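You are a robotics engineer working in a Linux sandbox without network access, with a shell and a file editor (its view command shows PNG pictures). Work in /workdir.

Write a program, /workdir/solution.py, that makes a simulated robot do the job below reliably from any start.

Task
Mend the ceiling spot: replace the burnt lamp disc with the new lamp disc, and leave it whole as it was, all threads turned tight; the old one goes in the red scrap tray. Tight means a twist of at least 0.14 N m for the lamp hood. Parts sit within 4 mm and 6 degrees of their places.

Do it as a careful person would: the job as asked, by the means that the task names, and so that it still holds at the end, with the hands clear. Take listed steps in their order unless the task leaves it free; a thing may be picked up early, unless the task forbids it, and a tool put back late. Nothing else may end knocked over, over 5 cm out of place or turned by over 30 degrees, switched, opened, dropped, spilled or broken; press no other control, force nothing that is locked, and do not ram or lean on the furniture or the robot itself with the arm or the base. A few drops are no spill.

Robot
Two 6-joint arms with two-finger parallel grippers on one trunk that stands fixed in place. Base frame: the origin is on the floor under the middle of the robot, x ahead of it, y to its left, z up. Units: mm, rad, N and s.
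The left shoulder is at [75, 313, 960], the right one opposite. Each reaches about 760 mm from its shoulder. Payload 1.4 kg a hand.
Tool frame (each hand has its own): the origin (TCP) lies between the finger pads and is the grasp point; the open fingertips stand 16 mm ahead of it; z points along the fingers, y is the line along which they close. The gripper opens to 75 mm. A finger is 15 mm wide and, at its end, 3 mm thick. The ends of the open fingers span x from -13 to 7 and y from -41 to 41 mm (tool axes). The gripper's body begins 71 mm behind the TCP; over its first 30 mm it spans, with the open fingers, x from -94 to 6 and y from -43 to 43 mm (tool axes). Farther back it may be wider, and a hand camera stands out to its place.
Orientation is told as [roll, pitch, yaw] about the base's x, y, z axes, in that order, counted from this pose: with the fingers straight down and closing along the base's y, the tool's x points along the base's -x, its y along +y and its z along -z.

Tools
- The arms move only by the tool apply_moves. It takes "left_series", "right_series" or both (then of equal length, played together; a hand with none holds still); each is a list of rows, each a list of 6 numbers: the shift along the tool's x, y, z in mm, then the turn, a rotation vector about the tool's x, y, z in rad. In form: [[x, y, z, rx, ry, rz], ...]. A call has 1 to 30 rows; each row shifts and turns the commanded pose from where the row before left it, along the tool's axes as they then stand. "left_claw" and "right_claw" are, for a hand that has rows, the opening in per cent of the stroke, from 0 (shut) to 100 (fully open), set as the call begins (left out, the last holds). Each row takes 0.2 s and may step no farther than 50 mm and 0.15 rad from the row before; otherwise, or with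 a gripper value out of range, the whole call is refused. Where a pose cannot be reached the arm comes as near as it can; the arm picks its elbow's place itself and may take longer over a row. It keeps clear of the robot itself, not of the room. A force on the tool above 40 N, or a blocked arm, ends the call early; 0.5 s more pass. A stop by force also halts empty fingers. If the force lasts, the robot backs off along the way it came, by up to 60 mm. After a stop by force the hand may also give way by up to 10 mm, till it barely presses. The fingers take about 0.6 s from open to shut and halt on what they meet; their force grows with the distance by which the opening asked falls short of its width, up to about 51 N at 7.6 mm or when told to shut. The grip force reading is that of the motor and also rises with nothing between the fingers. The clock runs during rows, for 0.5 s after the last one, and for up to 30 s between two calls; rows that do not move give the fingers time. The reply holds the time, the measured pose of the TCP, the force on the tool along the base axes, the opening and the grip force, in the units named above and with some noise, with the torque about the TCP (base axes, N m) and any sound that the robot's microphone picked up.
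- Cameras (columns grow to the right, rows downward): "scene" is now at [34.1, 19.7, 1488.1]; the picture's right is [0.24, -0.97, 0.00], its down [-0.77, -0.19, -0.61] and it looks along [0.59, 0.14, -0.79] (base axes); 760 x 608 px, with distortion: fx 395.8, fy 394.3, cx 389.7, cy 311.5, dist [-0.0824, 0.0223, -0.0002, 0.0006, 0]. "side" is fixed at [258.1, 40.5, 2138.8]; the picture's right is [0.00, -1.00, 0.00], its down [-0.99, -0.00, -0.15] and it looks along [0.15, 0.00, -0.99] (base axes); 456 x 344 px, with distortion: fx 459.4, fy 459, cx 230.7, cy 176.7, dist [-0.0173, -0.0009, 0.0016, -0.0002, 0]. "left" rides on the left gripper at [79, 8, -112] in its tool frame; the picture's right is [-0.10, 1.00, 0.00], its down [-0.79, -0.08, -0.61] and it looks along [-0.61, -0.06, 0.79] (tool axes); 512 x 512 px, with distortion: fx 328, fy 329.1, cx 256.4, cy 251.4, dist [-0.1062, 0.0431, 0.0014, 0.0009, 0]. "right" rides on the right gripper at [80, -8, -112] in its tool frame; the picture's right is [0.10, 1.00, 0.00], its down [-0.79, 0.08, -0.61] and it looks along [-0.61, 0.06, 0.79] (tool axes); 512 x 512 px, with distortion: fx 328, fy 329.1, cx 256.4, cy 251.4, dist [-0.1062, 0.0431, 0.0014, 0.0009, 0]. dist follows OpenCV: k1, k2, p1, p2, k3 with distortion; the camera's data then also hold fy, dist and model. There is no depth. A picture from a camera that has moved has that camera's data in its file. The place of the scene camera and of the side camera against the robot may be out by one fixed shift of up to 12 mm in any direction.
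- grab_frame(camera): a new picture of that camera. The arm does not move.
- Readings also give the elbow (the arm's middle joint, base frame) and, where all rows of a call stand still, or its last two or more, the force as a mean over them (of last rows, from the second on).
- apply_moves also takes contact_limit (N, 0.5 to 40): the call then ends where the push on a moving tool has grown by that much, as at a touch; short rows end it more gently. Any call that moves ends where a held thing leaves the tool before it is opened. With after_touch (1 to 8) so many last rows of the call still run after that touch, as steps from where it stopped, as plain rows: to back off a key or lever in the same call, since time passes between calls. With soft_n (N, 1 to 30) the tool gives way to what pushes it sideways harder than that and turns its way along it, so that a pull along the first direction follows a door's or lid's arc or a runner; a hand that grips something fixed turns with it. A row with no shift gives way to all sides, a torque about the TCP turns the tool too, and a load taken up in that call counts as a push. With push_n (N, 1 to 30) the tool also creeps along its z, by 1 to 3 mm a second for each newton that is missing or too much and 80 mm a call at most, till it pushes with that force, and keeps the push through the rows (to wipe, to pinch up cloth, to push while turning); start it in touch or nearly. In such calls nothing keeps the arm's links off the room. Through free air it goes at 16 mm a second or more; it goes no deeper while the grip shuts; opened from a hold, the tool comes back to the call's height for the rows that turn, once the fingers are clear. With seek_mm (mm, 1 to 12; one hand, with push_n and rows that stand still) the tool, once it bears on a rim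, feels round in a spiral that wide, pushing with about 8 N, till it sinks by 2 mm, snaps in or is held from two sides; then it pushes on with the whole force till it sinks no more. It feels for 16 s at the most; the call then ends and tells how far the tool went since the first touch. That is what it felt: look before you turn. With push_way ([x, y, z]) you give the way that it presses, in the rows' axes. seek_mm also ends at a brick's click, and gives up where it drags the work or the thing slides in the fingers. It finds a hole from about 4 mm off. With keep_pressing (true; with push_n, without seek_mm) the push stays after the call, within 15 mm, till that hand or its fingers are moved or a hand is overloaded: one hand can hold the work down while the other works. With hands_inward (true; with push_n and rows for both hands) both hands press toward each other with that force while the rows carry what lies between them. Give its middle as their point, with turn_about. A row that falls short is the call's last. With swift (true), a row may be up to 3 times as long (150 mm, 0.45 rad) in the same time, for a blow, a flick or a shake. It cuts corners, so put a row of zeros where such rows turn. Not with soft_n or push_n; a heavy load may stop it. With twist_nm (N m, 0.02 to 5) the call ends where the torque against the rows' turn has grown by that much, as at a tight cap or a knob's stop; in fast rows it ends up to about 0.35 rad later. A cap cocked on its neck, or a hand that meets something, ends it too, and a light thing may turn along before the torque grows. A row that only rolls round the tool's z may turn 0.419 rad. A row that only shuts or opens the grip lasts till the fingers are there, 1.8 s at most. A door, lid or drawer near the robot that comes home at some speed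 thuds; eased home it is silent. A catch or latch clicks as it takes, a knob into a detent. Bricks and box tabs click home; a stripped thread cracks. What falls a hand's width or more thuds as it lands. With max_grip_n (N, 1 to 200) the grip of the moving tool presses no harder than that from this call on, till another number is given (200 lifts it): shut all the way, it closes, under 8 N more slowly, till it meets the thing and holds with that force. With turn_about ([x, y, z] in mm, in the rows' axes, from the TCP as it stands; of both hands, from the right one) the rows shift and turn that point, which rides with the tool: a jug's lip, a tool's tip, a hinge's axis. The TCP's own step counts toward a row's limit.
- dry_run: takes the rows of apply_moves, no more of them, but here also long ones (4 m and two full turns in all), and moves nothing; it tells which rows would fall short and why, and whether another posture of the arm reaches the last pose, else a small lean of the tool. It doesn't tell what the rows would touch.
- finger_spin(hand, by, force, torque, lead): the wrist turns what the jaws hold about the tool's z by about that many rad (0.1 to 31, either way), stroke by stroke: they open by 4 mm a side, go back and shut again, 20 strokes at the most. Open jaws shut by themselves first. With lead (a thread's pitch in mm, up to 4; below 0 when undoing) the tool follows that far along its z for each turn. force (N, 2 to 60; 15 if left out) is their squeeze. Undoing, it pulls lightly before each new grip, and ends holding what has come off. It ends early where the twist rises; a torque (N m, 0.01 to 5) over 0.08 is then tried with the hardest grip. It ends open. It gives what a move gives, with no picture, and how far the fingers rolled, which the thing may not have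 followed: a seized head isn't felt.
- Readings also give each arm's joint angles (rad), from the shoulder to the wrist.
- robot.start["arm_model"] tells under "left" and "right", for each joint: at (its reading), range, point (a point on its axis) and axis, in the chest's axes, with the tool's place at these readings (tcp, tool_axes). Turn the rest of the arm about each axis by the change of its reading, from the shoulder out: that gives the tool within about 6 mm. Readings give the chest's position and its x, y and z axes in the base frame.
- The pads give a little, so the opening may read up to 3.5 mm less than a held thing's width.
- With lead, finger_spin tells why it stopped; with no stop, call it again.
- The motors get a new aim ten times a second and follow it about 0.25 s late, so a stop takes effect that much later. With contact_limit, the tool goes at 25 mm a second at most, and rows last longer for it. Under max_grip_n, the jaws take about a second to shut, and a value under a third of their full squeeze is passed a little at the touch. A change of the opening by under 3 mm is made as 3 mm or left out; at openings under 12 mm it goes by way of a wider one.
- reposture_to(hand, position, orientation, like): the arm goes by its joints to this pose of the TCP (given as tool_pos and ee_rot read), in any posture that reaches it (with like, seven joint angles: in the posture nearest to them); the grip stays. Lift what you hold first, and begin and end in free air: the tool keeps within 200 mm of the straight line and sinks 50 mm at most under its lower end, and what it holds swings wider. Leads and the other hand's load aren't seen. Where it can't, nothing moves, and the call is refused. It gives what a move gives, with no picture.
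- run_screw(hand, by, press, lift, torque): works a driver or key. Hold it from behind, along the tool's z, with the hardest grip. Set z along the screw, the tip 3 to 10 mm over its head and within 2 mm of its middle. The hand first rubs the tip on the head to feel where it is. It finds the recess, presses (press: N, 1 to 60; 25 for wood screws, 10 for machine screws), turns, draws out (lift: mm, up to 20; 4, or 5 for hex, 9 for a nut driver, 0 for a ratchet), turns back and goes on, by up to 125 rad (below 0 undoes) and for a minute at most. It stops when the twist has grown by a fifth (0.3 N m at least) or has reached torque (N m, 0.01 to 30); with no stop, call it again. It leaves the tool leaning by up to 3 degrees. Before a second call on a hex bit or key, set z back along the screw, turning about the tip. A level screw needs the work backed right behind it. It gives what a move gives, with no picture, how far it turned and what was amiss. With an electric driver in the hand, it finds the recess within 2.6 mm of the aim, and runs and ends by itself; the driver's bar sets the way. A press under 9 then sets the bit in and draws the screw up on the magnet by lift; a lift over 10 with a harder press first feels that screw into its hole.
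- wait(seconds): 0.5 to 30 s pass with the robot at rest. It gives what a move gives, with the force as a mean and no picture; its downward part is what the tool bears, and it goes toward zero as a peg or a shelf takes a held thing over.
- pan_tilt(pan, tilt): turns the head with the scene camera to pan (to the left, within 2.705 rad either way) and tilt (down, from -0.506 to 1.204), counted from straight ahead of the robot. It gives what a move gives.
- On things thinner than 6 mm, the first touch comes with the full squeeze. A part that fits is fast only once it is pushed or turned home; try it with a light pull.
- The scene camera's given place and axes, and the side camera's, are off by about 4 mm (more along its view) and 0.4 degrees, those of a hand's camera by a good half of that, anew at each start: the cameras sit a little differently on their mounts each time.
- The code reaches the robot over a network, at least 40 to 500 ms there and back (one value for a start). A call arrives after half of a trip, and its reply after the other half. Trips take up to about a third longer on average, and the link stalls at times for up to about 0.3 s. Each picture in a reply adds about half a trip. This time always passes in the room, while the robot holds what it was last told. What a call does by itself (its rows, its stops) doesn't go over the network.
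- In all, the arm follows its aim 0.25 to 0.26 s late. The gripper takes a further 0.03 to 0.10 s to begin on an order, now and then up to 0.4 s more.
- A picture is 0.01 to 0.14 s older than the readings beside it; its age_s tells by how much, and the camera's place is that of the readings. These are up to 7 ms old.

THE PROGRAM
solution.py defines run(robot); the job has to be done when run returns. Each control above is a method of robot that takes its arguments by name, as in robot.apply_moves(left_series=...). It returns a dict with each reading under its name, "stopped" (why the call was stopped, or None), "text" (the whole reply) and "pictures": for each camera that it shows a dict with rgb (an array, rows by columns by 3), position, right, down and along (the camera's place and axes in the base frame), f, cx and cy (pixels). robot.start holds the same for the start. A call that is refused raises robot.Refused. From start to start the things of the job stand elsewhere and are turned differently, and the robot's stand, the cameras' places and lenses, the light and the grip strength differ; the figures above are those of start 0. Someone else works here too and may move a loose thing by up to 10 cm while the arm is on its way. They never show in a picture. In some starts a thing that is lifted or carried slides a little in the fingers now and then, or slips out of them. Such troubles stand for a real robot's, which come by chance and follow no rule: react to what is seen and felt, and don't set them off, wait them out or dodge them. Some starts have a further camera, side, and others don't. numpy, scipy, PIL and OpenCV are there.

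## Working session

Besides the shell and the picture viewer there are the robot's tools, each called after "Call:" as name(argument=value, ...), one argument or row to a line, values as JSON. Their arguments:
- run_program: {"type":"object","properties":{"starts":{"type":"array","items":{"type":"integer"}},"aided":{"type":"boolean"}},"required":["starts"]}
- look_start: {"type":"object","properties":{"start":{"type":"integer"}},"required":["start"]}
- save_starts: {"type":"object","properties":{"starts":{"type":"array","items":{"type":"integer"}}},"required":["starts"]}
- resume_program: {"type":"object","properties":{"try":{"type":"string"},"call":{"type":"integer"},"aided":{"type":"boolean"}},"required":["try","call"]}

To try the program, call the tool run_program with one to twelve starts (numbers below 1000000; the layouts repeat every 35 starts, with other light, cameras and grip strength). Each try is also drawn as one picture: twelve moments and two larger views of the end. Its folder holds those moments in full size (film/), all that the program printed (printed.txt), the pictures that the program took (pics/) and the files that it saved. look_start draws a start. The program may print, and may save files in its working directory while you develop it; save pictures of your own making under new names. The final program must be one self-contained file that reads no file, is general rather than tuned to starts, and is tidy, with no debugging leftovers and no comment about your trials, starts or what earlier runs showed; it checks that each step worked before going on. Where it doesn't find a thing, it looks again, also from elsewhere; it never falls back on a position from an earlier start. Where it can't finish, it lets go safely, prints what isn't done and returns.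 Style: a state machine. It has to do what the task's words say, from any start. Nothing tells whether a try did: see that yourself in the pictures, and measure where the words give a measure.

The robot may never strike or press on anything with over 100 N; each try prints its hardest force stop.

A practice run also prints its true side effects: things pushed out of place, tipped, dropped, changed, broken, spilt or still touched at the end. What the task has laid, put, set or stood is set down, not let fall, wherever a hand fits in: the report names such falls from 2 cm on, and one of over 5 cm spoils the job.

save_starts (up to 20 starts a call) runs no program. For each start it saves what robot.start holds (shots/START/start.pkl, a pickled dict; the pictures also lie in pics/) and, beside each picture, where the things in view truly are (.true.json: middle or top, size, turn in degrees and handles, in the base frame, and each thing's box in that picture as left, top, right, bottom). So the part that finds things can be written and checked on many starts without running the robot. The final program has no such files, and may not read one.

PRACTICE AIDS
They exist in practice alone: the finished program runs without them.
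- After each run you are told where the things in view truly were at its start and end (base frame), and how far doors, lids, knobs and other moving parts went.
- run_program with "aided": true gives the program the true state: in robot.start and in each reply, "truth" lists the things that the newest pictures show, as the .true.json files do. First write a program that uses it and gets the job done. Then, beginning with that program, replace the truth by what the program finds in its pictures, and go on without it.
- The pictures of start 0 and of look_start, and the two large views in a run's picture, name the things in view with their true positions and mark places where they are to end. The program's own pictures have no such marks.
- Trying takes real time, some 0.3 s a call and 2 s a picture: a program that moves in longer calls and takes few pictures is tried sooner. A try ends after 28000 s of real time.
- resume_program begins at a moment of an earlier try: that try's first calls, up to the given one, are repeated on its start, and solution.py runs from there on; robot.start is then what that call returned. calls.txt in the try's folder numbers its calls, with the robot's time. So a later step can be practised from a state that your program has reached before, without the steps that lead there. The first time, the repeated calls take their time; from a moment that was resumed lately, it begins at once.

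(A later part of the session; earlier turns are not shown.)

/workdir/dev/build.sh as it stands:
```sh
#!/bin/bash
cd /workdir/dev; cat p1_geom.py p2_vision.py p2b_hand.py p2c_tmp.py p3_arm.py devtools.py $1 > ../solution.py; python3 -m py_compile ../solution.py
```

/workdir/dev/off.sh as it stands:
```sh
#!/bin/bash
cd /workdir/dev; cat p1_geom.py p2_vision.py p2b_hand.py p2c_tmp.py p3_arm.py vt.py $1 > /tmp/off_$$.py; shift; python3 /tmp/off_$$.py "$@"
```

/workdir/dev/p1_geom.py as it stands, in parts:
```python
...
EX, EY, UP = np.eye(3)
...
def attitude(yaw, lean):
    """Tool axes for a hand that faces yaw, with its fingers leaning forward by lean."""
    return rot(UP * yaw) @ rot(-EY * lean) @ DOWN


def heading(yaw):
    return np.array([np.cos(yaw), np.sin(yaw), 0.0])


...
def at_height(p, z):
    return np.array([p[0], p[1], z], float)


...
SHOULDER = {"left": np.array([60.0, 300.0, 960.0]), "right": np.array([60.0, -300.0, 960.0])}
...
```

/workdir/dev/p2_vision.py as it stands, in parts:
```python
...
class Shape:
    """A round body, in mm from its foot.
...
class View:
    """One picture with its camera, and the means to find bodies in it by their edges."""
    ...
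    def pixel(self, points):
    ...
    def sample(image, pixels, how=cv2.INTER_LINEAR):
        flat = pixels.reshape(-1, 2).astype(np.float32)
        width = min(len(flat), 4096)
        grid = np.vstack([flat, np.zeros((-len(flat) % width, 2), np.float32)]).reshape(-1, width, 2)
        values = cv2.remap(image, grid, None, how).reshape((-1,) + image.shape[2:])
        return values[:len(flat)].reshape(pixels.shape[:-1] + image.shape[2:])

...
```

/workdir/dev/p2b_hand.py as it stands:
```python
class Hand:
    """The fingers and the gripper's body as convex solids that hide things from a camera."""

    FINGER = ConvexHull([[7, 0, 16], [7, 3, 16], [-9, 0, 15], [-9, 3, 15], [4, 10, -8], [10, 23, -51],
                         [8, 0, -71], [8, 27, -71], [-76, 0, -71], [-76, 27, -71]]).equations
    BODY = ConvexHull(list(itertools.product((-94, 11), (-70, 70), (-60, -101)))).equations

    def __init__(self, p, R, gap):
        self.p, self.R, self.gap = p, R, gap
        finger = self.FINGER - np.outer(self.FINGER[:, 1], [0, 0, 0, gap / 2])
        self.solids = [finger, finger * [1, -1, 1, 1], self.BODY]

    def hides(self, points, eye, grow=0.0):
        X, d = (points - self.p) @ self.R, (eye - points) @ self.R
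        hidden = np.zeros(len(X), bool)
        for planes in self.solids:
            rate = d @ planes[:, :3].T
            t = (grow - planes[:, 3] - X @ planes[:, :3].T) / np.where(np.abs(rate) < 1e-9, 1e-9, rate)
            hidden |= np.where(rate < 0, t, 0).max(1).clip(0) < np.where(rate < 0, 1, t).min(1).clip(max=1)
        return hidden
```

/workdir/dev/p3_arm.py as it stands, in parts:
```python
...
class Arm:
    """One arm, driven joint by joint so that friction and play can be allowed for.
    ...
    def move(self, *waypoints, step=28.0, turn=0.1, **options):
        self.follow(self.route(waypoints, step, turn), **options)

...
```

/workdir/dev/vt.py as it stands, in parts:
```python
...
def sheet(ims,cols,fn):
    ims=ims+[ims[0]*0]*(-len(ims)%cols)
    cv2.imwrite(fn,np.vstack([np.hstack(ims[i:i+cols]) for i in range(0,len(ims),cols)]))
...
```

Call:
resume_program(
  try="018_start1",
  call=377,
  aided=true,
)

```text
start 1: the program ran to its end; ended at 824 s after 155 calls; force stops 0; side effects: spot hood is still touched; picture: runs/020_start1/film.png
truly, at the start (base frame, mm): spot lamp base middle [350.0, 112.0, 769.0], turned -92.0 degrees; new lamp disc middle [260.0, 262.0, 749.0], turned -88.0 degrees; frosted lens middle [350.0, 112.0, 830.0], turned -92.0 degrees; louvre middle [350.0, 112.0, 841.0], turned -92.0 degrees; lamp hood middle [350.0, 112.0, 817.0], turned -92.0 degrees; red scrap tray top [474.0, -7.0, 744.0], turned -45.0 degrees; leaflet middle [468.0, 379.0, 873.0], turned -27.0 degrees; scrap tray middle [474.0, -7.0, 751.0], turned -45.0 degrees
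truly, at the end (base frame, mm): spot lamp base middle [340.0, 130.0, 769.0], turned 171.0 degrees; new lamp disc middle [341.0, 131.0, 801.0], turned 75.0 degrees; louvre middle [341.0, 131.0, 841.0], turned 161.0 degrees; lamp hood middle [340.0, 130.0, 817.0], turned 6.0 degrees; burnt lamp disc middle [477.0, -7.0, 753.0], turned -82.0 degrees; red scrap tray top [474.0, -7.0, 744.0], turned -45.0 degrees; scrap tray middle [474.0, -7.0, 751.0], turned -45.0 degrees; leaflet middle [468.0, 379.0, 873.0], turned -27.0 degrees
p5 T 0.11 lag 0.181 Fz 5 base [340.0, 125.0] -129.0 hood 66.0 195.0 [780.0, 854.0] 0
p5 T 0.11 lag 0.143 Fz 4 base [340.0, 125.0] -131.0 hood 64.0 195.0 [780.0, 854.0] 0
p5 T 0.08 lag 0.205 Fz 5 base [339.0, 126.0] -133.0 hood 62.0 195.0 [780.0, 854.0] 0
p5 T 0.12 lag 0.199 Fz 5 base [340.0, 127.0] -135.0 hood 60.0 195.0 [780.0, 854.0] 0
p10 T 0.21 lag 0.222 Fz 10 base [340.0, 127.0] -137.0 hood 58.0 195.0 [780.0, 854.0] 0
p10 T 0.10 lag 0.138 Fz 12 base [341.0, 127.0] -140.0 hood 55.0 195.0 [780.0, 854.0] 0
p10 T 0.28 lag 0.251 Fz 10 base [342.0, 128.0] -142.0 hood 54.0 196.0 [780.0, 854.0] 0
p10 T 0.21 lag 0.295 Fz 9 base [342.0, 128.0] -144.0 hood 51.0 195.0 [780.0, 853.0] 0
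p10 T 0.22 lag 0.254 Fz 7 base [342.0, 127.0] -146.0 hood 49.0 195.0 [780.0, 853.0] 0
p15 T 0.19 lag 0.222 Fz 5 base [342.0, 127.0] -149.0 hood 46.0 195.0 [780.0, 853.0] 0
p15 T 0.13 lag 0.192 Fz 4 base [342.0, 127.0] -151.0 hood 44.0 195.0 [780.0, 853.0] 0
p15 T 0.16 lag 0.200 Fz 12 base [341.0, 126.0] -154.0 hood 41.0 195.0 [780.0, 854.0] 0
p15 T 0.23 lag 0.310 Fz 15 base [340.0, 127.0] -155.0 hood 40.0 195.0 [780.0, 853.0] 0
p15 T 0.11 lag 0.238 Fz 13 base [338.0, 127.0] -158.0 hood 37.0 195.0 [780.0, 854.0] 0
p20 T 0.26 lag 0.373 Fz 10 base [338.0, 127.0] -159.0 hood 36.0 195.0 [780.0, 853.0] 0
p20 T 0.25 lag 0.382 Fz 9 base [339.0, 128.0] -161.0 hood 34.0 195.0 [780.0, 853.0] 0
p20 T 0.28 lag 0.385 Fz 10 base [339.0, 128.0] -164.0 hood 31.0 195.0 [780.0, 853.0] 0
p20 T 0.26 lag 0.327 Fz 8 base [339.0, 128.0] -166.0 hood 29.0 195.0 [780.0, 853.0] 0
p20 T 0.23 lag 0.308 Fz 9 base [339.0, 128.0] -169.0 hood 26.0 195.0 [780.0, 854.0] 0
p25 T 0.36 lag 0.428 Fz 14 base [340.0, 128.0] -170.0 hood 25.0 195.0 [780.0, 853.0] 0
p25 T 0.32 lag 0.414 Fz 12 base [340.0, 128.0] -172.0 hood 23.0 195.0 [780.0, 853.0] 0
p25 T 0.24 lag 0.375 Fz 11 base [341.0, 128.0] -175.0 hood 20.0 195.0 [780.0, 853.0] 0
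p25 T 0.25 lag 0.375 Fz 10 base [342.0, 127.0] -178.0 hood 18.0 196.0 [780.0, 853.0] 0
p25 T 0.18 lag 0.299 Fz 7 base [341.0, 128.0] -180.0 hood 15.0 195.0 [780.0, 853.0] 0
p30 T 0.32 lag 0.391 Fz 26 base [341.0, 128.0] 179.0 hood 14.0 195.0 [780.0, 853.0] 0
p30 T 0.47 lag 0.610 Fz 25 base [341.0, 128.0] 178.0 hood 13.0 195.0 [780.0, 853.0] 0
p30 T 0.42 lag 0.538 Fz 21 base [340.0, 129.0] 176.0 hood 11.0 195.0 [780.0, 853.0] 0
p30 T 0.40 lag 0.544 Fz 18 base [340.0, 129.0] 173.0 hood 8.0 195.0 [780.0, 853.0] 0
p30 T 0.39 lag 0.434 Fz 17 base [340.0, 130.0] 171.0 hood 6.0 195.0 [780.0, 853.0] 0
```

```bash
cd /workdir; cat runs/020_start1/printed.txt | cut -c1-250 | head -32
```

```text
s0 T 0.00 lag -0.010 Fz 20 base [340.0, 125.0] -79.0 hood 116.0 195.0 [785.0, 858.0] 0
   T 0.06 lag 0.234 Fz 13 base [340.0, 125.0] -80.0 hood 41.0 121.0 [785.0, 858.0] 0
   T 0.10 lag 0.226 Fz 16 base [340.0, 125.0] -80.0 hood -33.0 47.0 [784.0, 857.0] 0
s1 T 0.11 lag 0.155 Fz 19 base [341.0, 127.0] -77.0 hood -34.0 43.0 [784.0, 857.0] 0
   T 0.07 lag 0.206 Fz 13 base [341.0, 127.0] -77.0 hood -108.0 329.0 [784.0, 857.0] 0
   T 0.03 lag 0.234 Fz 14 base [341.0, 127.0] -77.0 hood 177.0 254.0 [784.0, 857.0] 0
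s2 T 0.04 lag 0.109 Fz 12 base [341.0, 127.0] -78.0 hood 176.0 254.0 [784.0, 857.0] 0
   T 0.00 lag 0.231 Fz 12 base [341.0, 127.0] -78.0 hood 102.0 180.0 [783.0, 856.0] 0
   T 0.05 lag 0.259 Fz 14 base [341.0, 127.0] -78.0 hood 27.0 105.0 [783.0, 856.0] 0
s3 T 0.01 lag 0.230 Fz 18 base [341.0, 126.0] -78.0 hood 26.0 104.0 [783.0, 856.0] 0
   T 0.09 lag 0.279 Fz 14 base [341.0, 126.0] -78.0 hood -48.0 30.0 [783.0, 856.0] 0
   T 0.07 lag 0.255 Fz 15 base [341.0, 126.0] -78.0 hood -122.0 316.0 [782.0, 855.0] 0
s4 T 0.04 lag 0.091 Fz 14 base [341.0, 126.0] -79.0 hood -125.0 314.0 [782.0, 856.0] 0
   T 0.02 lag 0.237 Fz 13 base [341.0, 126.0] -79.0 hood 162.0 241.0 [782.0, 855.0] 0
   T 0.08 lag 0.222 Fz 13 base [341.0, 126.0] -79.0 hood 87.0 166.0 [782.0, 855.0] 0
s5 T 0.04 lag 0.102 Fz 12 base [342.0, 126.0] -79.0 hood 85.0 164.0 [782.0, 855.0] 0
   T 0.05 lag 0.238 Fz 12 base [341.0, 126.0] -79.0 hood 11.0 90.0 [782.0, 855.0] 0
   T 0.03 lag 0.228 Fz 13 base [342.0, 126.0] -79.0 hood -63.0 16.0 [781.0, 854.0] 0
s6 T 0.05 lag 0.203 Fz 12 base [342.0, 126.0] -79.0 hood -64.0 15.0 [781.0, 855.0] 0
   T 0.03 lag 0.254 Fz 10 base [342.0, 126.0] -79.0 hood -138.0 301.0 [781.0, 854.0] 0
   T 0.05 lag 0.166 Fz 14 base [342.0, 126.0] -79.0 hood 147.0 226.0 [781.0, 854.0] 0
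s7 T 0.01 lag 0.142 Fz 13 base [343.0, 125.0] -79.0 hood 146.0 225.0 [781.0, 854.0] 0
   T 0.30 lag 0.530 Fz 12 base [342.0, 126.0] -121.0 hood 74.0 195.0 [780.0, 853.0] 0
saved 88 [338.61 127.18 740.  ]
p5 T 0.09 lag 0.192 Fz 5 base [341.0, 125.0] -126.0 hood 69.0 195.0 [780.0, 854.0] 0
p5 T 0.11 lag 0.181 Fz 5 base [340.0, 125.0] -129.0 hood 66.0 195.0 [780.0, 854.0] 0
p5 T 0.11 lag 0.143 Fz 4 base [340.0, 125.0] -131.0 hood 64.0 195.0 [780.0, 854.0] 0
p5 T 0.08 lag 0.205 Fz 5 base [339.0, 126.0] -133.0 hood 62.0 195.0 [780.0, 854.0] 0
p5 T 0.12 lag 0.199 Fz 5 base [340.0, 127.0] -135.0 hood 60.0 195.0 [780.0, 854.0] 0
p10 T 0.21 lag 0.222 Fz 10 base [340.0, 127.0] -137.0 hood 58.0 195.0 [780.0, 854.0] 0
p10 T 0.10 lag 0.138 Fz 12 base [341.0, 127.0] -140.0 hood 55.0 195.0 [780.0, 854.0] 0
p10 T 0.28 lag 0.251 Fz 10 base [342.0, 128.0] -142.0 hood 54.0 196.0 [780.0, 854.0] 0
```

```bash
cd /workdir/dev; cat > e14.py <<'EOF'
def run(robot):
    T=robot.start['truth']
    for side,s in (('left',1),('right',-1)):
        A=Arm(robot,side);yaw=.8*s
        A.move((SHOULDER[side]+230*heading(yaw)+UP*70,attitude(yaw,.1)),step=45,turn=.14)
    robot.pan_tilt(pan=.15,tilt=1.0)
    r=robot.grab_frame(camera='scene');d=dict(r['pictures']['scene']);d['truth']=r['truth'];pickle.dump(d,open('scene.pkl','wb'))
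EOF
./build.sh e14.py
```

```text
(no output)
```

Call:
run_program(
  starts=[0,3,5,8,11,14,17,18,20,25,30,32],
  aided=true,
)

```text
start 0: the program ran to its end; ended at 6 s after 4 calls; force stops 0; side effects: none; picture: runs/021_start0/film.png
truly, at the start (base frame, mm): spot lamp base middle [477.0, 114.0, 769.0], turned 31.0 degrees; new lamp disc middle [326.0, 23.0, 749.0], turned 172.0 degrees; frosted lens middle [477.0, 114.0, 830.0], turned 31.0 degrees; louvre middle [477.0, 114.0, 841.0], turned 31.0 degrees; lamp hood middle [477.0, 114.0, 817.0], turned 31.0 degrees; red scrap tray top [544.0, -148.0, 744.0], turned -45.0 degrees; press top middle [163.0, 530.0, 750.0], turned -45.0 degrees; riser pipe middle [110.0, 470.0, 770.0], turned -45.0 degrees; leaflet middle [183.0, 749.0, 873.0], turned -45.0 degrees; pump body middle [-13.0, 550.0, 769.0], turned -45.0 degrees; scrap tray middle [544.0, -148.0, 751.0], turned -45.0 degrees; leaflet middle [586.0, 344.0, 873.0], turned -52.0 degrees
truly, at the end (base frame, mm): spot lamp base middle [477.0, 114.0, 769.0], turned 31.0 degrees; new lamp disc middle [326.0, 23.0, 749.0], turned 172.0 degrees; frosted lens middle [477.0, 114.0, 830.0], turned 31.0 degrees; louvre middle [477.0, 114.0, 841.0], turned 31.0 degrees; lamp hood middle [477.0, 114.0, 817.0], turned 31.0 degrees; red scrap tray top [544.0, -148.0, 744.0], turned -45.0 degrees; riser pipe middle [110.0, 470.0, 770.0], turned -45.0 degrees; press top middle [163.0, 530.0, 750.0], turned -45.0 degrees; leaflet middle [183.0, 749.0, 873.0], turned -45.0 degrees; pump body middle [-13.0, 550.0, 769.0], turned -45.0 degrees; leaflet middle [586.0, 344.0, 873.0], turned -52.0 degrees

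start 3: the program ran to its end; ended at 8 s after 4 calls; force stops 0; side effects: none; picture: runs/021_start3/film.png
truly, at the start (base frame, mm): spot lamp base middle [494.0, 135.0, 769.0], turned -108.0 degrees; new lamp disc middle [263.0, 152.0, 749.0], turned -41.0 degrees; frosted lens middle [494.0, 135.0, 830.0], turned -108.0 degrees; louvre middle [494.0, 135.0, 841.0], turned -108.0 degrees; lamp hood middle [494.0, 135.0, 817.0], turned -108.0 degrees; red scrap tray top [509.0, -113.0, 744.0], turned -45.0 degrees; riser pipe middle [74.0, 506.0, 770.0], turned -45.0 degrees; press top middle [127.0, 566.0, 750.0], turned -45.0 degrees; scrap tray middle [509.0, -113.0, 751.0], turned -45.0 degrees; leaflet middle [147.0, 784.0, 873.0], turned -45.0 degrees; pump body middle [-49.0, 586.0, 769.0], turned -45.0 degrees; leaflet middle [568.0, 346.0, 873.0], turned -45.0 degrees
truly, at the end (base frame, mm): spot lamp base middle [494.0, 135.0, 769.0], turned -108.0 degrees; new lamp disc middle [263.0, 152.0, 749.0], turned -41.0 degrees; frosted lens middle [494.0, 135.0, 830.0], turned -108.0 degrees; louvre middle [494.0, 135.0, 841.0], turned -108.0 degrees; lamp hood middle [494.0, 135.0, 817.0], turned -108.0 degrees; red scrap tray top [509.0, -113.0, 744.0], turned -45.0 degrees; riser pipe middle [74.0, 506.0, 770.0], turned -45.0 degrees; press top middle [127.0, 566.0, 750.0], turned -45.0 degrees; leaflet middle [147.0, 784.0, 873.0], turned -45.0 degrees; pump body middle [-49.0, 586.0, 769.0], turned -45.0 degrees; leaflet middle [568.0, 346.0, 873.0], turned -45.0 degrees

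start 5: the program ran to its end; ended at 8 s after 4 calls; force stops 0; side effects: none; picture: runs/021_start5/film.png
truly, at the start (base frame, mm): spot lamp base middle [408.0, 230.0, 769.0], turned -86.0 degrees; new lamp disc middle [196.0, 158.0, 749.0], turned -41.0 degrees; frosted lens middle [408.0, 230.0, 830.0], turned -86.0 degrees; louvre middle [408.0, 230.0, 841.0], turned -86.0 degrees; lamp hood middle [408.0, 230.0, 817.0], turned -86.0 degrees; red scrap tray top [509.0, -42.0, 744.0], turned -45.0 degrees; leaflet middle [490.0, 399.0, 873.0], turned -44.0 degrees; scrap tray middle [509.0, -42.0, 751.0], turned -45.0 degrees; press top middle [127.0, 636.0, 750.0], turned -45.0 degrees; vent cap middle [-21.0, 530.0, 748.0], turned -45.0 degrees
truly, at the end (base frame, mm): spot lamp base middle [408.0, 230.0, 769.0], turned -86.0 degrees; new lamp disc middle [196.0, 158.0, 749.0], turned -41.0 degrees; frosted lens middle [408.0, 230.0, 830.0], turned -86.0 degrees; louvre middle [408.0, 230.0, 841.0], turned -86.0 degrees; lamp hood middle [408.0, 230.0, 817.0], turned -86.0 degrees; red scrap tray top [509.0, -42.0, 744.0], turned -45.0 degrees; press top middle [127.0, 636.0, 750.0], turned -45.0 degrees; leaflet middle [490.0, 399.0, 873.0], turned -44.0 degrees; vent cap middle [-21.0, 530.0, 748.0], turned -45.0 degrees; pump body middle [-48.0, 657.0, 769.0], turned -45.0 degrees; leaflet middle [148.0, 855.0, 873.0], turned -45.0 degrees

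start 8: the program ran to its end; ended at 6 s after 4 calls; force stops 0; side effects: none; picture: runs/021_start8/film.png
truly, at the start (base frame, mm): spot lamp base middle [431.0, 320.0, 769.0], turned -25.0 degrees; new lamp disc middle [343.0, 143.0, 749.0], turned -46.0 degrees; louvre middle [431.0, 320.0, 841.0], turned -25.0 degrees; lamp hood middle [431.0, 320.0, 817.0], turned -25.0 degrees; red scrap tray top [489.0, 155.0, 744.0], turned -80.0 degrees; leaflet middle [589.0, 423.0, 873.0], turned -47.0 degrees; spout middle [99.0, 521.0, 754.0], turned -5.0 degrees; scrap tray middle [489.0, 155.0, 751.0], turned -80.0 degrees; vent cap middle [14.0, 566.0, 748.0], turned -45.0 degrees
truly, at the end (base frame, mm): spot lamp base middle [431.0, 320.0, 769.0], turned -25.0 degrees; new lamp disc middle [343.0, 143.0, 749.0], turned -46.0 degrees; louvre middle [431.0, 320.0, 841.0], turned -25.0 degrees; lamp hood middle [431.0, 320.0, 817.0], turned -25.0 degrees; red scrap tray top [489.0, 155.0, 744.0], turned -80.0 degrees; spout middle [99.0, 521.0, 754.0], turned -5.0 degrees; press top middle [163.0, 672.0, 750.0], turned -45.0 degrees; vent cap middle [14.0, 566.0, 748.0], turned -45.0 degrees; pump body middle [-13.0, 692.0, 769.0], turned -45.0 degrees; leaflet middle [589.0, 423.0, 873.0], turned -47.0 degrees

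start 11: the program ran to its end; ended at 8 s after 4 calls; force stops 0; side effects: none; picture: runs/021_start11/film.png
truly, at the start (base frame, mm): spot lamp base middle [316.0, 99.0, 769.0], turned -51.0 degrees; new lamp disc middle [209.0, 197.0, 749.0], turned 81.0 degrees; frosted lens middle [316.0, 99.0, 830.0], turned -51.0 degrees; louvre middle [316.0, 99.0, 841.0], turned -51.0 degrees; lamp hood middle [316.0, 99.0, 817.0], turned -51.0 degrees; red scrap tray top [509.0, -113.0, 744.0], turned -45.0 degrees; leaflet middle [479.0, 312.0, 873.0], turned -33.0 degrees; scrap tray middle [509.0, -113.0, 751.0], turned -45.0 degrees
truly, at the end (base frame, mm): spot lamp base middle [316.0, 99.0, 769.0], turned -51.0 degrees; new lamp disc middle [209.0, 197.0, 749.0], turned 81.0 degrees; frosted lens middle [316.0, 99.0, 830.0], turned -51.0 degrees; louvre middle [316.0, 99.0, 841.0], turned -51.0 degrees; lamp hood middle [316.0, 99.0, 817.0], turned -51.0 degrees; red scrap tray top [509.0, -113.0, 744.0], turned -45.0 degrees; leaflet middle [479.0, 312.0, 873.0], turned -33.0 degrees; leaflet middle [148.0, 784.0, 873.0], turned -45.0 degrees; pump body middle [-48.0, 586.0, 769.0], turned -45.0 degrees

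start 14: the program ran to its end; ended at 7 s after 4 calls; force stops 0; side effects: none; picture: runs/021_start14/film.png
truly, at the start (base frame, mm): spot lamp base middle [435.0, 218.0, 769.0], turned -48.0 degrees; new lamp disc middle [593.0, 129.0, 749.0], turned 93.0 degrees; frosted lens middle [435.0, 218.0, 830.0], turned -48.0 degrees; louvre middle [435.0, 218.0, 841.0], turned -48.0 degrees; lamp hood middle [435.0, 218.0, 817.0], turned -48.0 degrees; red scrap tray top [615.0, -7.0, 744.0], turned -45.0 degrees; spout middle [170.0, 521.0, 754.0], turned -5.0 degrees; scrap tray middle [615.0, -7.0, 751.0], turned -45.0 degrees; leaflet middle [657.0, 397.0, 873.0], turned -52.0 degrees
truly, at the end (base frame, mm): spot lamp base middle [435.0, 218.0, 769.0], turned -48.0 degrees; new lamp disc middle [593.0, 129.0, 749.0], turned 93.0 degrees; frosted lens middle [435.0, 218.0, 830.0], turned -48.0 degrees; louvre middle [435.0, 218.0, 841.0], turned -48.0 degrees; lamp hood middle [435.0, 218.0, 817.0], turned -48.0 degrees; red scrap tray top [615.0, -7.0, 744.0], turned -45.0 degrees; spout middle [170.0, 521.0, 754.0], turned -5.0 degrees; riser pipe middle [180.0, 612.0, 770.0], turned -45.0 degrees; press top middle [233.0, 672.0, 750.0], turned -45.0 degrees

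start 17: the program ran to its end; ended at 7 s after 4 calls; force stops 0; side effects: none; picture: runs/021_start17/film.png
truly, at the start (base frame, mm): spot lamp base middle [503.0, 101.0, 769.0], turned -102.0 degrees; new lamp disc middle [476.0, -21.0, 749.0], turned -98.0 degrees; louvre middle [503.0, 101.0, 841.0], turned -102.0 degrees; lamp hood middle [503.0, 101.0, 817.0], turned -102.0 degrees; red scrap tray top [614.0, -119.0, 744.0], turned 47.0 degrees; scrap tray middle [614.0, -119.0, 751.0], turned 47.0 degrees; spout middle [588.0, 348.0, 754.0], turned -50.0 degrees
truly, at the end (base frame, mm): spot lamp base middle [503.0, 101.0, 769.0], turned -102.0 degrees; new lamp disc middle [476.0, -21.0, 749.0], turned -98.0 degrees; louvre middle [503.0, 101.0, 841.0], turned -102.0 degrees; lamp hood middle [503.0, 101.0, 817.0], turned -102.0 degrees; red scrap tray top [614.0, -119.0, 744.0], turned 47.0 degrees; vent cap middle [560.0, 440.0, 748.0], turned -90.0 degrees

start 18: the program crashed; ended at 6 s after 2 calls; force stops 1, the hardest at 40 N; side effects: none; picture: runs/021_start18/film.png
truly, at the start (base frame, mm): spot lamp base middle [545.0, 156.0, 769.0], turned -135.0 degrees; new lamp disc middle [357.0, 49.0, 749.0], turned 162.0 degrees; louvre middle [545.0, 156.0, 841.0], turned -135.0 degrees; lamp hood middle [545.0, 156.0, 817.0], turned -135.0 degrees; red scrap tray top [380.0, -190.0, 744.0], turned -90.0 degrees; scrap tray middle [380.0, -190.0, 751.0], turned -90.0 degrees; spout middle [438.0, 498.0, 754.0], turned -50.0 degrees
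truly, at the end (base frame, mm): spot lamp base middle [545.0, 156.0, 769.0], turned -135.0 degrees; new lamp disc middle [357.0, 49.0, 749.0], turned 162.0 degrees; louvre middle [545.0, 156.0, 841.0], turned -135.0 degrees; lamp hood middle [545.0, 156.0, 817.0], turned -135.0 degrees; red scrap tray top [380.0, -190.0, 744.0], turned -90.0 degrees; spout middle [438.0, 498.0, 754.0], turned -50.0 degrees; vent cap middle [410.0, 590.0, 748.0], turned -90.0 degrees; scrap tray middle [380.0, -190.0, 751.0], turned -90.0 degrees; riser pipe middle [510.0, 555.0, 770.0], turned -90.0 degrees; pump body middle [480.0, 698.0, 769.0], turned -90.0 degrees
Traceback (most recent call last):
  File "solution.py", line 579, in run
    A.move((SHOULDER[side]+230*heading(yaw)+UP*70,attitude(yaw,.1)),step=45,turn=.14)
    ~~~~~~^^^^^^^^^^^^^^^^^^^^^^^^^^^^^^^^^^^^^^^^^^^^^^^^^^^^^^^^^^^^^^^^^^^^^^^^^^^
  File "solution.py", line 504, in move
    self.follow(self.route(waypoints, step, turn), **options)
    ~~~~~~~~~~~^^^^^^^^^^^^^^^^^^^^^^^^^^^^^^^^^^^^^^^^^^^^^^
  File "solution.py", line 478, in follow
    raise Trouble("the %s arm was stopped: %s" % (self.side, stopped))
<run_path>.Trouble: the right arm was stopped: stopped in row 12 (right hand): the force on the tool passed its limit at 40 N (the readings are from after the stop); the commanded pose is now the measured one

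start 20: the program ran to its end; ended at 8 s after 4 calls; force stops 0; side effects: none; picture: runs/021_start20/film.png
truly, at the start (base frame, mm): spot lamp base middle [484.0, 80.0, 769.0], turned -75.0 degrees; new lamp disc middle [322.0, 264.0, 749.0], turned -172.0 degrees; frosted lens middle [484.0, 80.0, 830.0], turned -75.0 degrees; louvre middle [484.0, 80.0, 841.0], turned -75.0 degrees; lamp hood middle [484.0, 80.0, 817.0], turned -75.0 degrees; red scrap tray top [513.0, 292.0, 744.0], turned -38.0 degrees; scrap tray middle [513.0, 292.0, 751.0], turned -38.0 degrees; leaflet middle [676.0, 451.0, 873.0], turned -46.0 degrees
truly, at the end (base frame, mm): spot lamp base middle [484.0, 80.0, 769.0], turned -75.0 degrees; new lamp disc middle [322.0, 264.0, 749.0], turned -172.0 degrees; frosted lens middle [484.0, 80.0, 830.0], turned -75.0 degrees; louvre middle [484.0, 80.0, 841.0], turned -75.0 degrees; lamp hood middle [484.0, 80.0, 817.0], turned -75.0 degrees; red scrap tray top [513.0, 292.0, 744.0], turned -38.0 degrees; spout middle [134.0, 556.0, 754.0], turned -5.0 degrees; riser pipe middle [145.0, 647.0, 770.0], turned -45.0 degrees; vent cap middle [49.0, 601.0, 748.0], turned -45.0 degrees; press top middle [198.0, 707.0, 750.0], turned -45.0 degrees; pump body middle [22.0, 727.0, 769.0], turned -45.0 degrees; scrap tray middle [513.0, 292.0, 751.0], turned -38.0 degrees

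start 25: the program ran to its end; ended at 7 s after 4 calls; force stops 0; side effects: none; picture: runs/021_start25/film.png
truly, at the start (base frame, mm): spot lamp base middle [514.0, 61.0, 769.0], turned 24.0 degrees; new lamp disc middle [408.0, 142.0, 749.0], turned 54.0 degrees; louvre middle [514.0, 61.0, 841.0], turned 24.0 degrees; lamp hood middle [514.0, 61.0, 817.0], turned 24.0 degrees; red scrap tray top [686.0, -78.0, 744.0], turned -45.0 degrees; spout middle [240.0, 450.0, 754.0], turned -5.0 degrees; vent cap middle [155.0, 495.0, 748.0], turned -45.0 degrees; riser pipe middle [251.0, 541.0, 770.0], turned -45.0 degrees
truly, at the end (base frame, mm): spot lamp base middle [514.0, 61.0, 769.0], turned 24.0 degrees; new lamp disc middle [408.0, 142.0, 749.0], turned 54.0 degrees; louvre middle [514.0, 61.0, 841.0], turned 24.0 degrees; lamp hood middle [514.0, 61.0, 817.0], turned 24.0 degrees; red scrap tray top [686.0, -78.0, 744.0], turned -45.0 degrees; spout middle [240.0, 450.0, 754.0], turned -5.0 degrees; riser pipe middle [251.0, 541.0, 770.0], turned -45.0 degrees; vent cap middle [155.0, 495.0, 748.0], turned -45.0 degrees; press top middle [304.0, 601.0, 750.0], turned -45.0 degrees; small dish middle [-7.0, 651.0, 745.0], turned -45.0 degrees; leaflet middle [324.0, 819.0, 873.0], turned -45.0 degrees; bellows middle [35.0, 742.0, 776.0], turned -45.0 degrees

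start 30: the program ran to its end; ended at 8 s after 4 calls; force stops 0; side effects: none; picture: runs/021_start30/film.png
truly, at the start (base frame, mm): spot lamp base middle [517.0, -108.0, 769.0], turned -81.0 degrees; new lamp disc middle [291.0, 271.0, 749.0], turned -130.0 degrees; frosted lens middle [517.0, -108.0, 830.0], turned -81.0 degrees; louvre middle [517.0, -108.0, 841.0], turned -81.0 degrees; lamp hood middle [517.0, -108.0, 817.0], turned -81.0 degrees; red scrap tray top [376.0, 67.0, 744.0], turned 56.0 degrees; scrap tray middle [376.0, 67.0, 751.0], turned 56.0 degrees; leaflet middle [594.0, 238.0, 873.0], turned -35.0 degrees
truly, at the end (base frame, mm): spot lamp base middle [517.0, -108.0, 769.0], turned -81.0 degrees; new lamp disc middle [291.0, 271.0, 749.0], turned -130.0 degrees; frosted lens middle [517.0, -108.0, 830.0], turned -81.0 degrees; louvre middle [517.0, -108.0, 841.0], turned -81.0 degrees; lamp hood middle [517.0, -108.0, 817.0], turned -81.0 degrees; red scrap tray top [376.0, 67.0, 744.0], turned 56.0 degrees; press top middle [162.0, 530.0, 750.0], turned -45.0 degrees; leaflet middle [183.0, 749.0, 873.0], turned -45.0 degrees; pump body middle [-13.0, 550.0, 769.0], turned -45.0 degrees

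start 32: the program ran to its end; ended at 8 s after 4 calls; force stops 0; side effects: none; picture: runs/021_start32/film.png
truly, at the start (base frame, mm): spot lamp base middle [534.0, 166.0, 769.0], turned -43.0 degrees; new lamp disc middle [465.0, 329.0, 749.0], turned 133.0 degrees; frosted lens middle [534.0, 166.0, 830.0], turned -43.0 degrees; louvre middle [534.0, 166.0, 841.0], turned -43.0 degrees; lamp hood middle [534.0, 166.0, 817.0], turned -43.0 degrees; red scrap tray top [374.0, 161.0, 744.0], turned 47.0 degrees; scrap tray middle [374.0, 161.0, 751.0], turned 47.0 degrees; leaflet middle [622.0, 413.0, 873.0], turned -46.0 degrees; riser pipe middle [145.0, 576.0, 770.0], turned -45.0 degrees; vent cap middle [49.0, 530.0, 748.0], turned -45.0 degrees
truly, at the end (base frame, mm): spot lamp base middle [534.0, 166.0, 769.0], turned -43.0 degrees; new lamp disc middle [465.0, 329.0, 749.0], turned 133.0 degrees; frosted lens middle [534.0, 166.0, 830.0], turned -43.0 degrees; louvre middle [534.0, 166.0, 841.0], turned -43.0 degrees; lamp hood middle [534.0, 166.0, 817.0], turned -43.0 degrees; red scrap tray top [374.0, 161.0, 744.0], turned 47.0 degrees; press top middle [198.0, 636.0, 750.0], turned -45.0 degrees; vent cap middle [49.0, 530.0, 748.0], turned -45.0 degrees; pump body middle [22.0, 657.0, 769.0], turned -45.0 degrees; scrap tray middle [374.0, 161.0, 751.0], turned 47.0 degrees; leaflet middle [218.0, 855.0, 873.0], turned -45.0 degrees; leaflet middle [622.0, 413.0, 873.0], turned -46.0 degrees
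```

```bash
cd /workdir; python3 - <<'EOF'
import pickle,cv2,numpy as np
ims=[]
for s in [0, 3, 5, 8, 11, 14, 17, 18, 20, 25, 30, 32]:
    if s==18: im=cv2.imread('shots/18/pics/000_scene.png') if 0 else pickle.load(open('shots/18/start.pkl','rb'))['pictures']['scene']['rgb'][...,::-1]
    else: im=pickle.load(open(f'runs/021_start{s}/scene.pkl','rb'))['rgb'][...,::-1]
    im=(255*(im/255.)**.7).astype('uint8');im=cv2.resize(im,(500,400),interpolation=cv2.INTER_AREA);cv2.putText(im,str(s),(5,20),0,.7,(0,255,0),2);ims.append(im)
cv2.imwrite('/tmp/z.png',np.vstack([np.hstack(ims[i:i+4]) for i in (0,4,8)]))
for s in range(35):
    d=pickle.load(open(f'shots/{s}/start.pkl','rb'));print(s,d['left_tool_pos'],d['right_tool_pos'],d['right_ee_rot'],d['head pan, tilt'])
EOF
ls runs/021_start18/film
```

```text
0 [238.0, 489.4, 978.3] [253.6, -92.0, 1021.8] [0.009, 0.008, 0.017] [0.241, 0.918]
1 [313.5, 237.1, 1001.1] [264.7, -66.5, 1003.9] [-0.005, -0.009, 0.014] [0.447, 1.035]
2 [304.5, 135.0, 981.4] [301.3, -138.6, 1012.1] [0.01, 0.005, 0.014] [0.379, 0.834]
3 [223.1, 490.2, 1030.8] [268.4, -38.6, 981.7] [0.002, -0.002, 0.016] [0.052, 1.082]
4 [298.2, 150.6, 1013.8] [257.7, -85.4, 1003.9] [0.002, 0.0, 0.014] [-0.049, 1.028]
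5 [270.1, 287.3, 980.3] [268.9, 0.6, 982.0] [0.007, 0.007, 0.018] [0.298, 1.112]
6 [308.1, 128.2, 983.0] [315.0, -104.0, 981.5] [0.005, 0.002, 0.016] [-0.089, 1.082]
7 [294.7, 151.0, 982.6] [263.3, -71.2, 982.9] [0.002, -0.004, 0.01] [-0.188, 1.052]
8 [309.1, 422.2, 979.7] [396.9, -303.2, 882.9] [-0.008, 0.0, 0.009] [0.244, 0.857]
9 [279.6, 320.2, 980.7] [268.5, 16.0, 982.3] [0.009, 0.009, 0.017] [0.387, 1.059]
10 [335.9, 204.3, 981.0] [264.8, -72.1, 1015.5] [-0.007, -0.01, 0.014] [0.086, 1.07]
11 [273.0, 194.8, 1030.7] [264.5, -63.1, 1008.7] [-0.025, 0.004, 0.012] [0.288, 1.148]
12 [285.8, 345.9, 1012.7] [270.5, 13.8, 983.0] [0.009, 0.0, 0.016] [0.307, 1.045]
13 [323.2, 229.5, 981.3] [259.8, -77.9, 980.3] [-0.002, 0.0, 0.016] [0.044, 1.073]
14 [305.0, 252.5, 1027.1] [270.3, 3.1, 982.6] [0.003, 0.002, 0.014] [0.106, 0.998]
15 [287.7, 167.3, 980.9] [259.4, -78.4, 981.8] [0.01, 0.003, 0.014] [0.096, 1.07]
16 [313.9, 243.0, 981.0] [265.5, -69.7, 1013.3] [-0.007, -0.008, 0.011] [0.394, 1.103]
17 [281.1, 182.7, 1022.9] [259.1, -77.1, 981.6] [0.004, 0.002, 0.016] [-0.012, 0.958]
18 [287.5, 165.5, 981.4] [265.6, -47.7, 981.5] [0.009, 0.007, 0.014] [0.045, 0.956]
19 [293.7, 157.0, 980.7] [303.2, -134.1, 981.6] [0.01, 0.004, 0.014] [0.016, 1.065]
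20 [304.9, 248.2, 981.7] [264.2, -61.7, 982.7] [-0.002, -0.005, 0.017] [0.162, 1.018]
21 [332.4, 215.9, 981.1] [258.8, -80.0, 980.9] [-0.002, 0.0, 0.018] [-0.084, 1.103]
22 [307.3, 247.6, 1016.0] [270.9, -27.4, 981.8] [-0.002, -0.009, 0.014] [0.182, 1.1]
23 [304.5, 138.8, 981.5] [297.5, -147.9, 981.0] [0.009, 0.003, 0.011] [-0.003, 1.047]
24 [269.5, 195.4, 1028.4] [269.3, -31.5, 1004.2] [-0.003, -0.002, 0.016] [0.136, 1.066]
25 [288.5, 168.1, 982.1] [259.4, -78.4, 980.9] [0.0, 0.0, 0.016] [-0.248, 1.002]
26 [291.2, 162.3, 980.5] [313.2, -107.3, 981.6] [0.011, 0.005, 0.012] [0.168, 1.068]
27 [323.8, 332.1, 981.4] [270.0, -22.8, 981.9] [0.006, 0.002, 0.016] [0.845, 1.0]
28 [289.4, 271.2, 980.8] [269.7, -25.7, 981.6] [0.0, -0.003, 0.019] [0.278, 1.012]
29 [269.2, 288.4, 981.1] [270.0, 13.1, 981.5] [-0.002, 0.0, 0.019] [0.136, 1.072]
30 [269.7, 41.2, 982.5] [292.5, -158.6, 980.5] [0.009, 0.009, 0.009] [0.129, 1.054]
31 [344.5, 275.5, 981.3] [266.8, -49.1, 983.3] [0.003, -0.011, 0.018] [0.442, 0.866]
32 [337.4, 297.5, 981.5] [268.4, -28.4, 981.8] [0.007, 0.005, 0.016] [0.428, 0.993]
33 [297.9, 150.6, 1014.4] [304.3, -135.8, 981.5] [0.002, -0.003, 0.012] [0.171, 1.107]
34 [342.2, 293.7, 981.5] [269.4, -19.6, 982.0] [0.009, 0.005, 0.017] [0.138, 1.094]
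00_0s.png
01_0s.png
02_0s.png
03_6s.png
04_6s.png
05_6s.png
06_6s.png
07_6s.png
08_6s.png
09_6s.png
10_6s.png
11_6s.png
```

View /tmp/z.png

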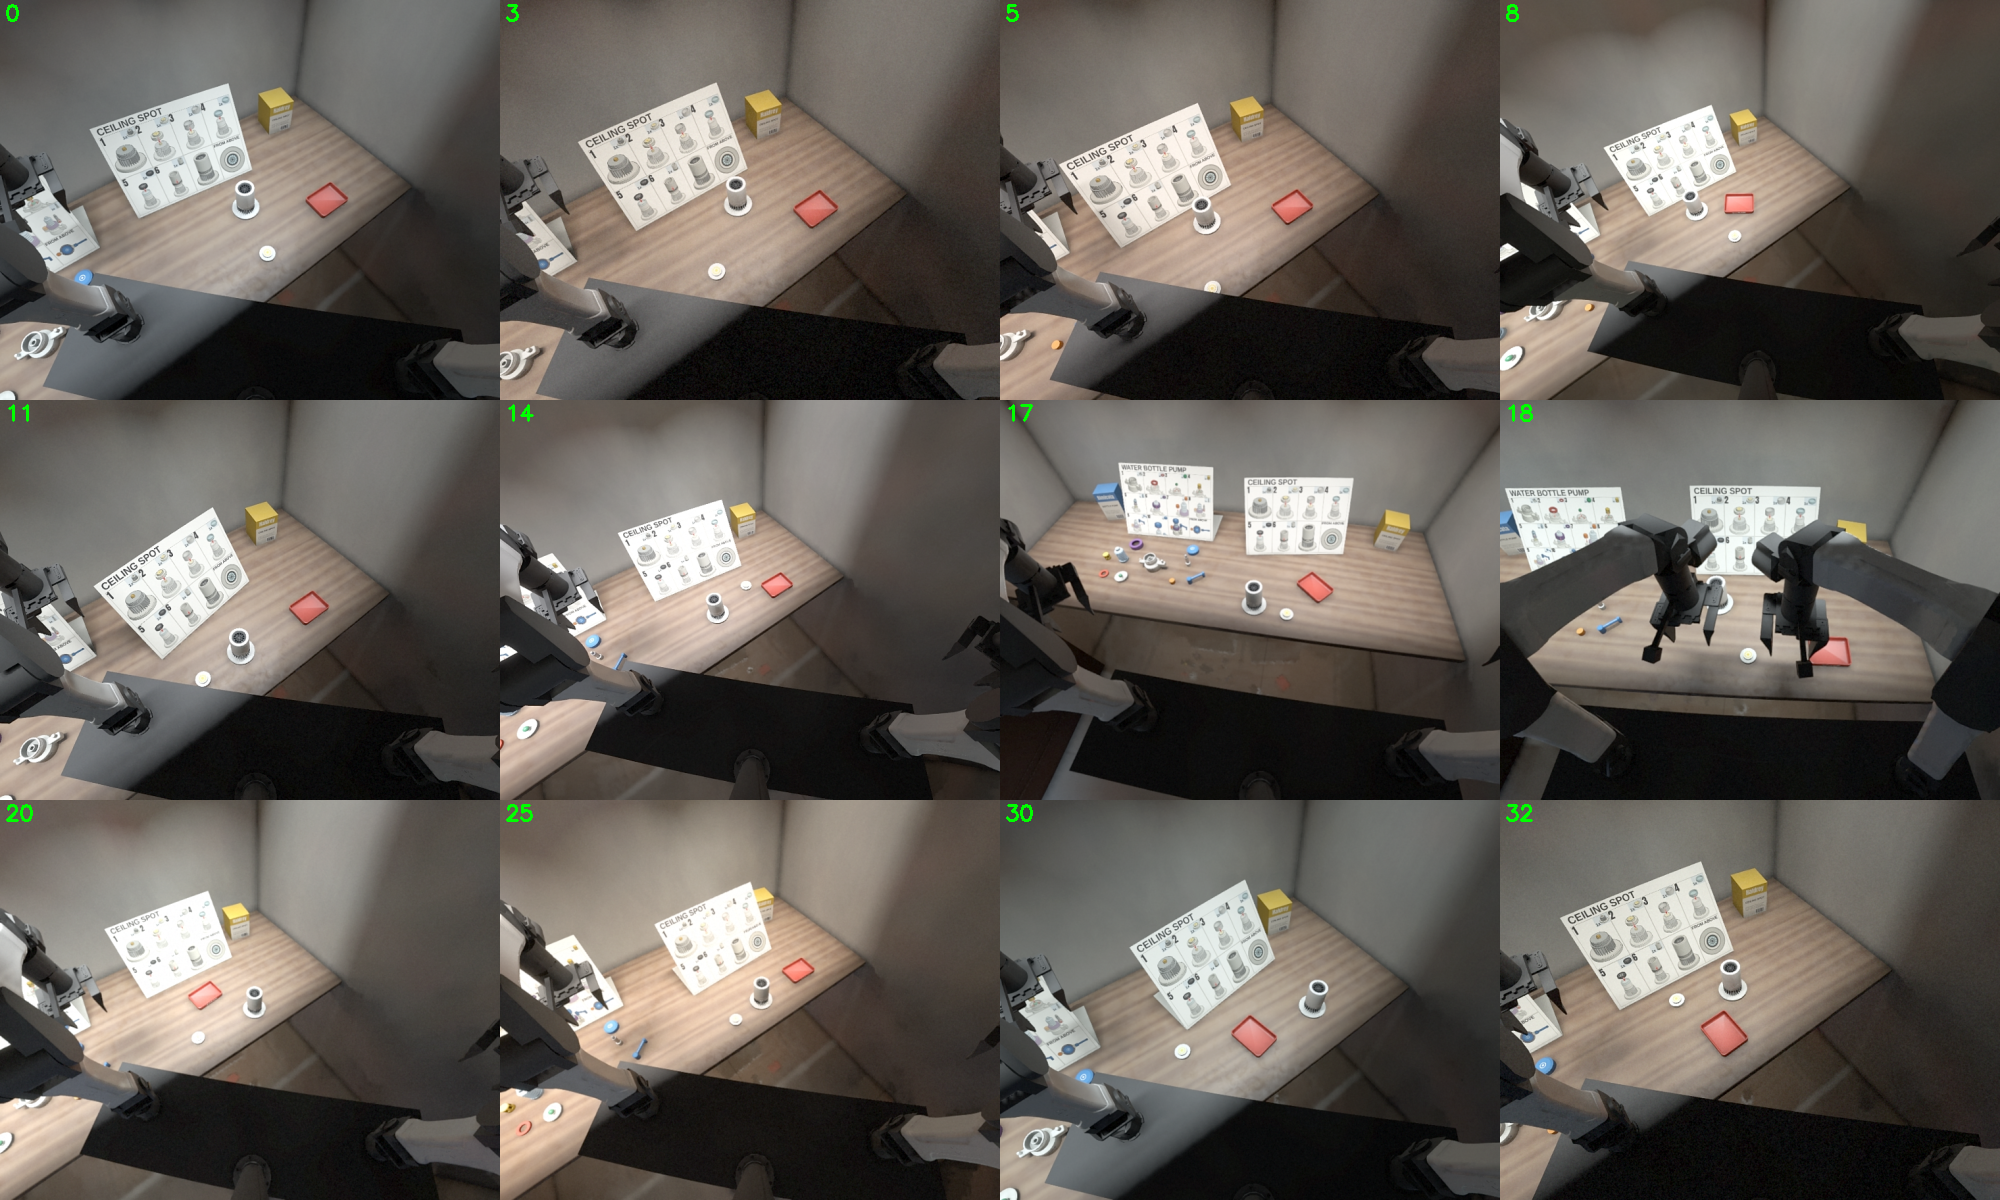

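```bash
cd /workdir/dev; cat > p2c_parts.py <<'EOF'
# ---------------------------------------------------------------- the lamp's parts

FLANGE = Shape([(45.15, 7.6, 1, "all"), (44.9, -0.2, 0, "near"), (29, 35.6, 0, "near")],
               solids=[(44.3, 0.5, 7), (28, 8, 38.5)])
NECK = Shape([(29, 39, 0, "all")], solids=[(24.5, 38, 50.8)])
PIN = Shape([(25, 51.2, 0, "all"), (5.4, 57.3, 0, "far"), (5.7, 52.3, 0, "near")], solids=[(4.5, 51, 56.5)])
DISC = Shape([(23.3, 12, 0, "all"), (15.05, 18, 0, "all"), (23.1, -0.2, 0, "near")],
             [(23.3, 1, 11)], [(22.6, 0.5, 11.5), (14.5, 11.5, 17.5)])
OPTICS = Shape([(23.3, 44.7, -1, "far")] + [(23.3, h, 0, "near") for h in (44.7, 34.9, 24.3, 0)],
               [(23.3, 35, 44)], [(22.8, 0.5, 44.2)])
HOOD = Shape([(28.1, 73, 0, "all"), (20.8, 73.1, -1, "all"), (20.8, 69.5, 0, "far"), (29, -0.1, 0, "near")],
             [(29.1, 3, 70)], [(27.8, 0.5, 68.5)])
TRAY = Shape(solids=[(75, 0, 22)])
TRAY_SIZE, TRAY_FLOOR = (120, 90), 4.0
HOOD_TIGHT = 40.5


EOF
cat > t6.py <<'EOF'
import sys,time
GRID_STEP=4.
GRID=np.stack(np.meshgrid(np.arange(100,900,GRID_STEP),np.arange(-500,640,GRID_STEP),[0.],indexing='ij'),-1)[:,:,0]
def tints(view,points):
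    px=view.pixel(points);rgb=np.log(view.sample(cv2.GaussianBlur(view.rgb.astype(np.float32),(0,0),1),px)+8)
    return np.stack([rgb[...,1],rgb[...,0]-rgb[...,1],rgb[...,0]-rgb[...,2]],-1)
ims=[]
for s in [0, 3, 5, 8, 11, 14, 17, 20, 25, 30, 32]:
    d=pickle.load(open(f'../runs/021_start{s}/scene.pkl','rb'));v=View(d);T={t['name']:t for t in d['truth']}
    foot=at_height(T['spot lamp base']['centre'],740);G=GRID+UP*740;t=tints(v,G)
    r=np.linalg.norm((G-foot)[...,:2],axis=-1);ref=np.median(t[(r>55)&(r<100)],0);print(s,ref,[tints(v,np.array([T[n].get('centre',T[n].get('top'))],float)+[0,0,8]+o)[0]-ref for n,o in (('new lamp disc',[0,0,0]),('new lamp disc',[0,12,0]),('red scrap tray',[0,0,0]))])
    e=t-ref;wood=(e[...,0]>-1.0)&(e[...,0]<.5)&(abs(e[...,1])<.1)&(abs(e[...,2])<.15)
    im=(255*(v.sample(v.rgb,v.pixel(G))/255.)**.7).astype('uint8')[...,::-1].copy();m=im.copy();m[wood]=m[wood]*.5+[0,100,0];m[~wood&(e[...,0]>-.6)]=(255,0,255)
    ims.append(cv2.resize(m[::-1,::-1],None,fx=1.7,fy=1.7))
sheet(ims,4,'/tmp/z.png')
EOF
./off.sh t6.py
```

```text
0 [5.   0.1  0.19] [array([ 0.55, -0.09,  0.1 ], dtype=float32), array([ 0.56, -0.1 , -0.1 ], dtype=float32), array([-0.43,  0.64,  0.6 ], dtype=float32)]
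3 [4.98 0.18 0.34] [array([ 0.56, -0.15, -0.09], dtype=float32), array([ 0.56, -0.15, -0.11], dtype=float32), array([-0.28,  0.5 ,  0.43], dtype=float32)]
5 [5.02 0.19 0.33] [array([ 0.4 , -0.09,  0.03], dtype=float32), array([ 0.43, -0.11, -0.02], dtype=float32), array([-0.19,  0.44,  0.38], dtype=float32)]
8 [5.15 0.14 0.28] [array([ 0.42, -0.14, -0.07], dtype=float32), array([ 0.42, -0.14, -0.23], dtype=float32), array([-0.22,  0.5 ,  0.46], dtype=float32)]
11 [5.05 0.1  0.17] [array([ 0.52, -0.09,  0.04], dtype=float32), array([ 0.52, -0.09,  0.03], dtype=float32), array([-0.37,  0.59,  0.58], dtype=float32)]
14 [5.21 0.14 0.23] [array([ 0.36, -0.14, -0.21], dtype=float32), array([ 0.36, -0.14, -0.2 ], dtype=float32), array([-0.24,  0.46,  0.42], dtype=float32)]
17 [4.92 0.14 0.26] [array([ 0.63, -0.13, -0.09], dtype=float32), array([ 0.54, -0.12, -0.21], dtype=float32), array([-0.17,  0.65,  0.64], dtype=float32)]
20 [5.16 0.13 0.25] [array([ 0.41, -0.13, -0.24], dtype=float32), array([ 0.41, -0.13, -0.21], dtype=float32), array([0.09, 0.19, 0.15], dtype=float32)]
25 [5.13 0.19 0.37] [array([ 0.32, -0.17, -0.3 ], dtype=float32), array([ 0.42, -0.18, -0.31], dtype=float32), array([-0.35,  0.6 ,  0.59], dtype=float32)]
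30 [4.79 0.11 0.24] [array([ 0.76, -0.15, -0.1 ], dtype=float32), array([ 0.77, -0.15, -0.05], dtype=float32), array([0.03, 0.48, 0.42], dtype=float32)]
32 [4.92 0.15 0.32] [array([ 0.51, -0.16, -0.24], dtype=float32), array([ 0.59, -0.16, -0.29], dtype=float32), array([-0.17,  0.5 ,  0.42], dtype=float32)]
```

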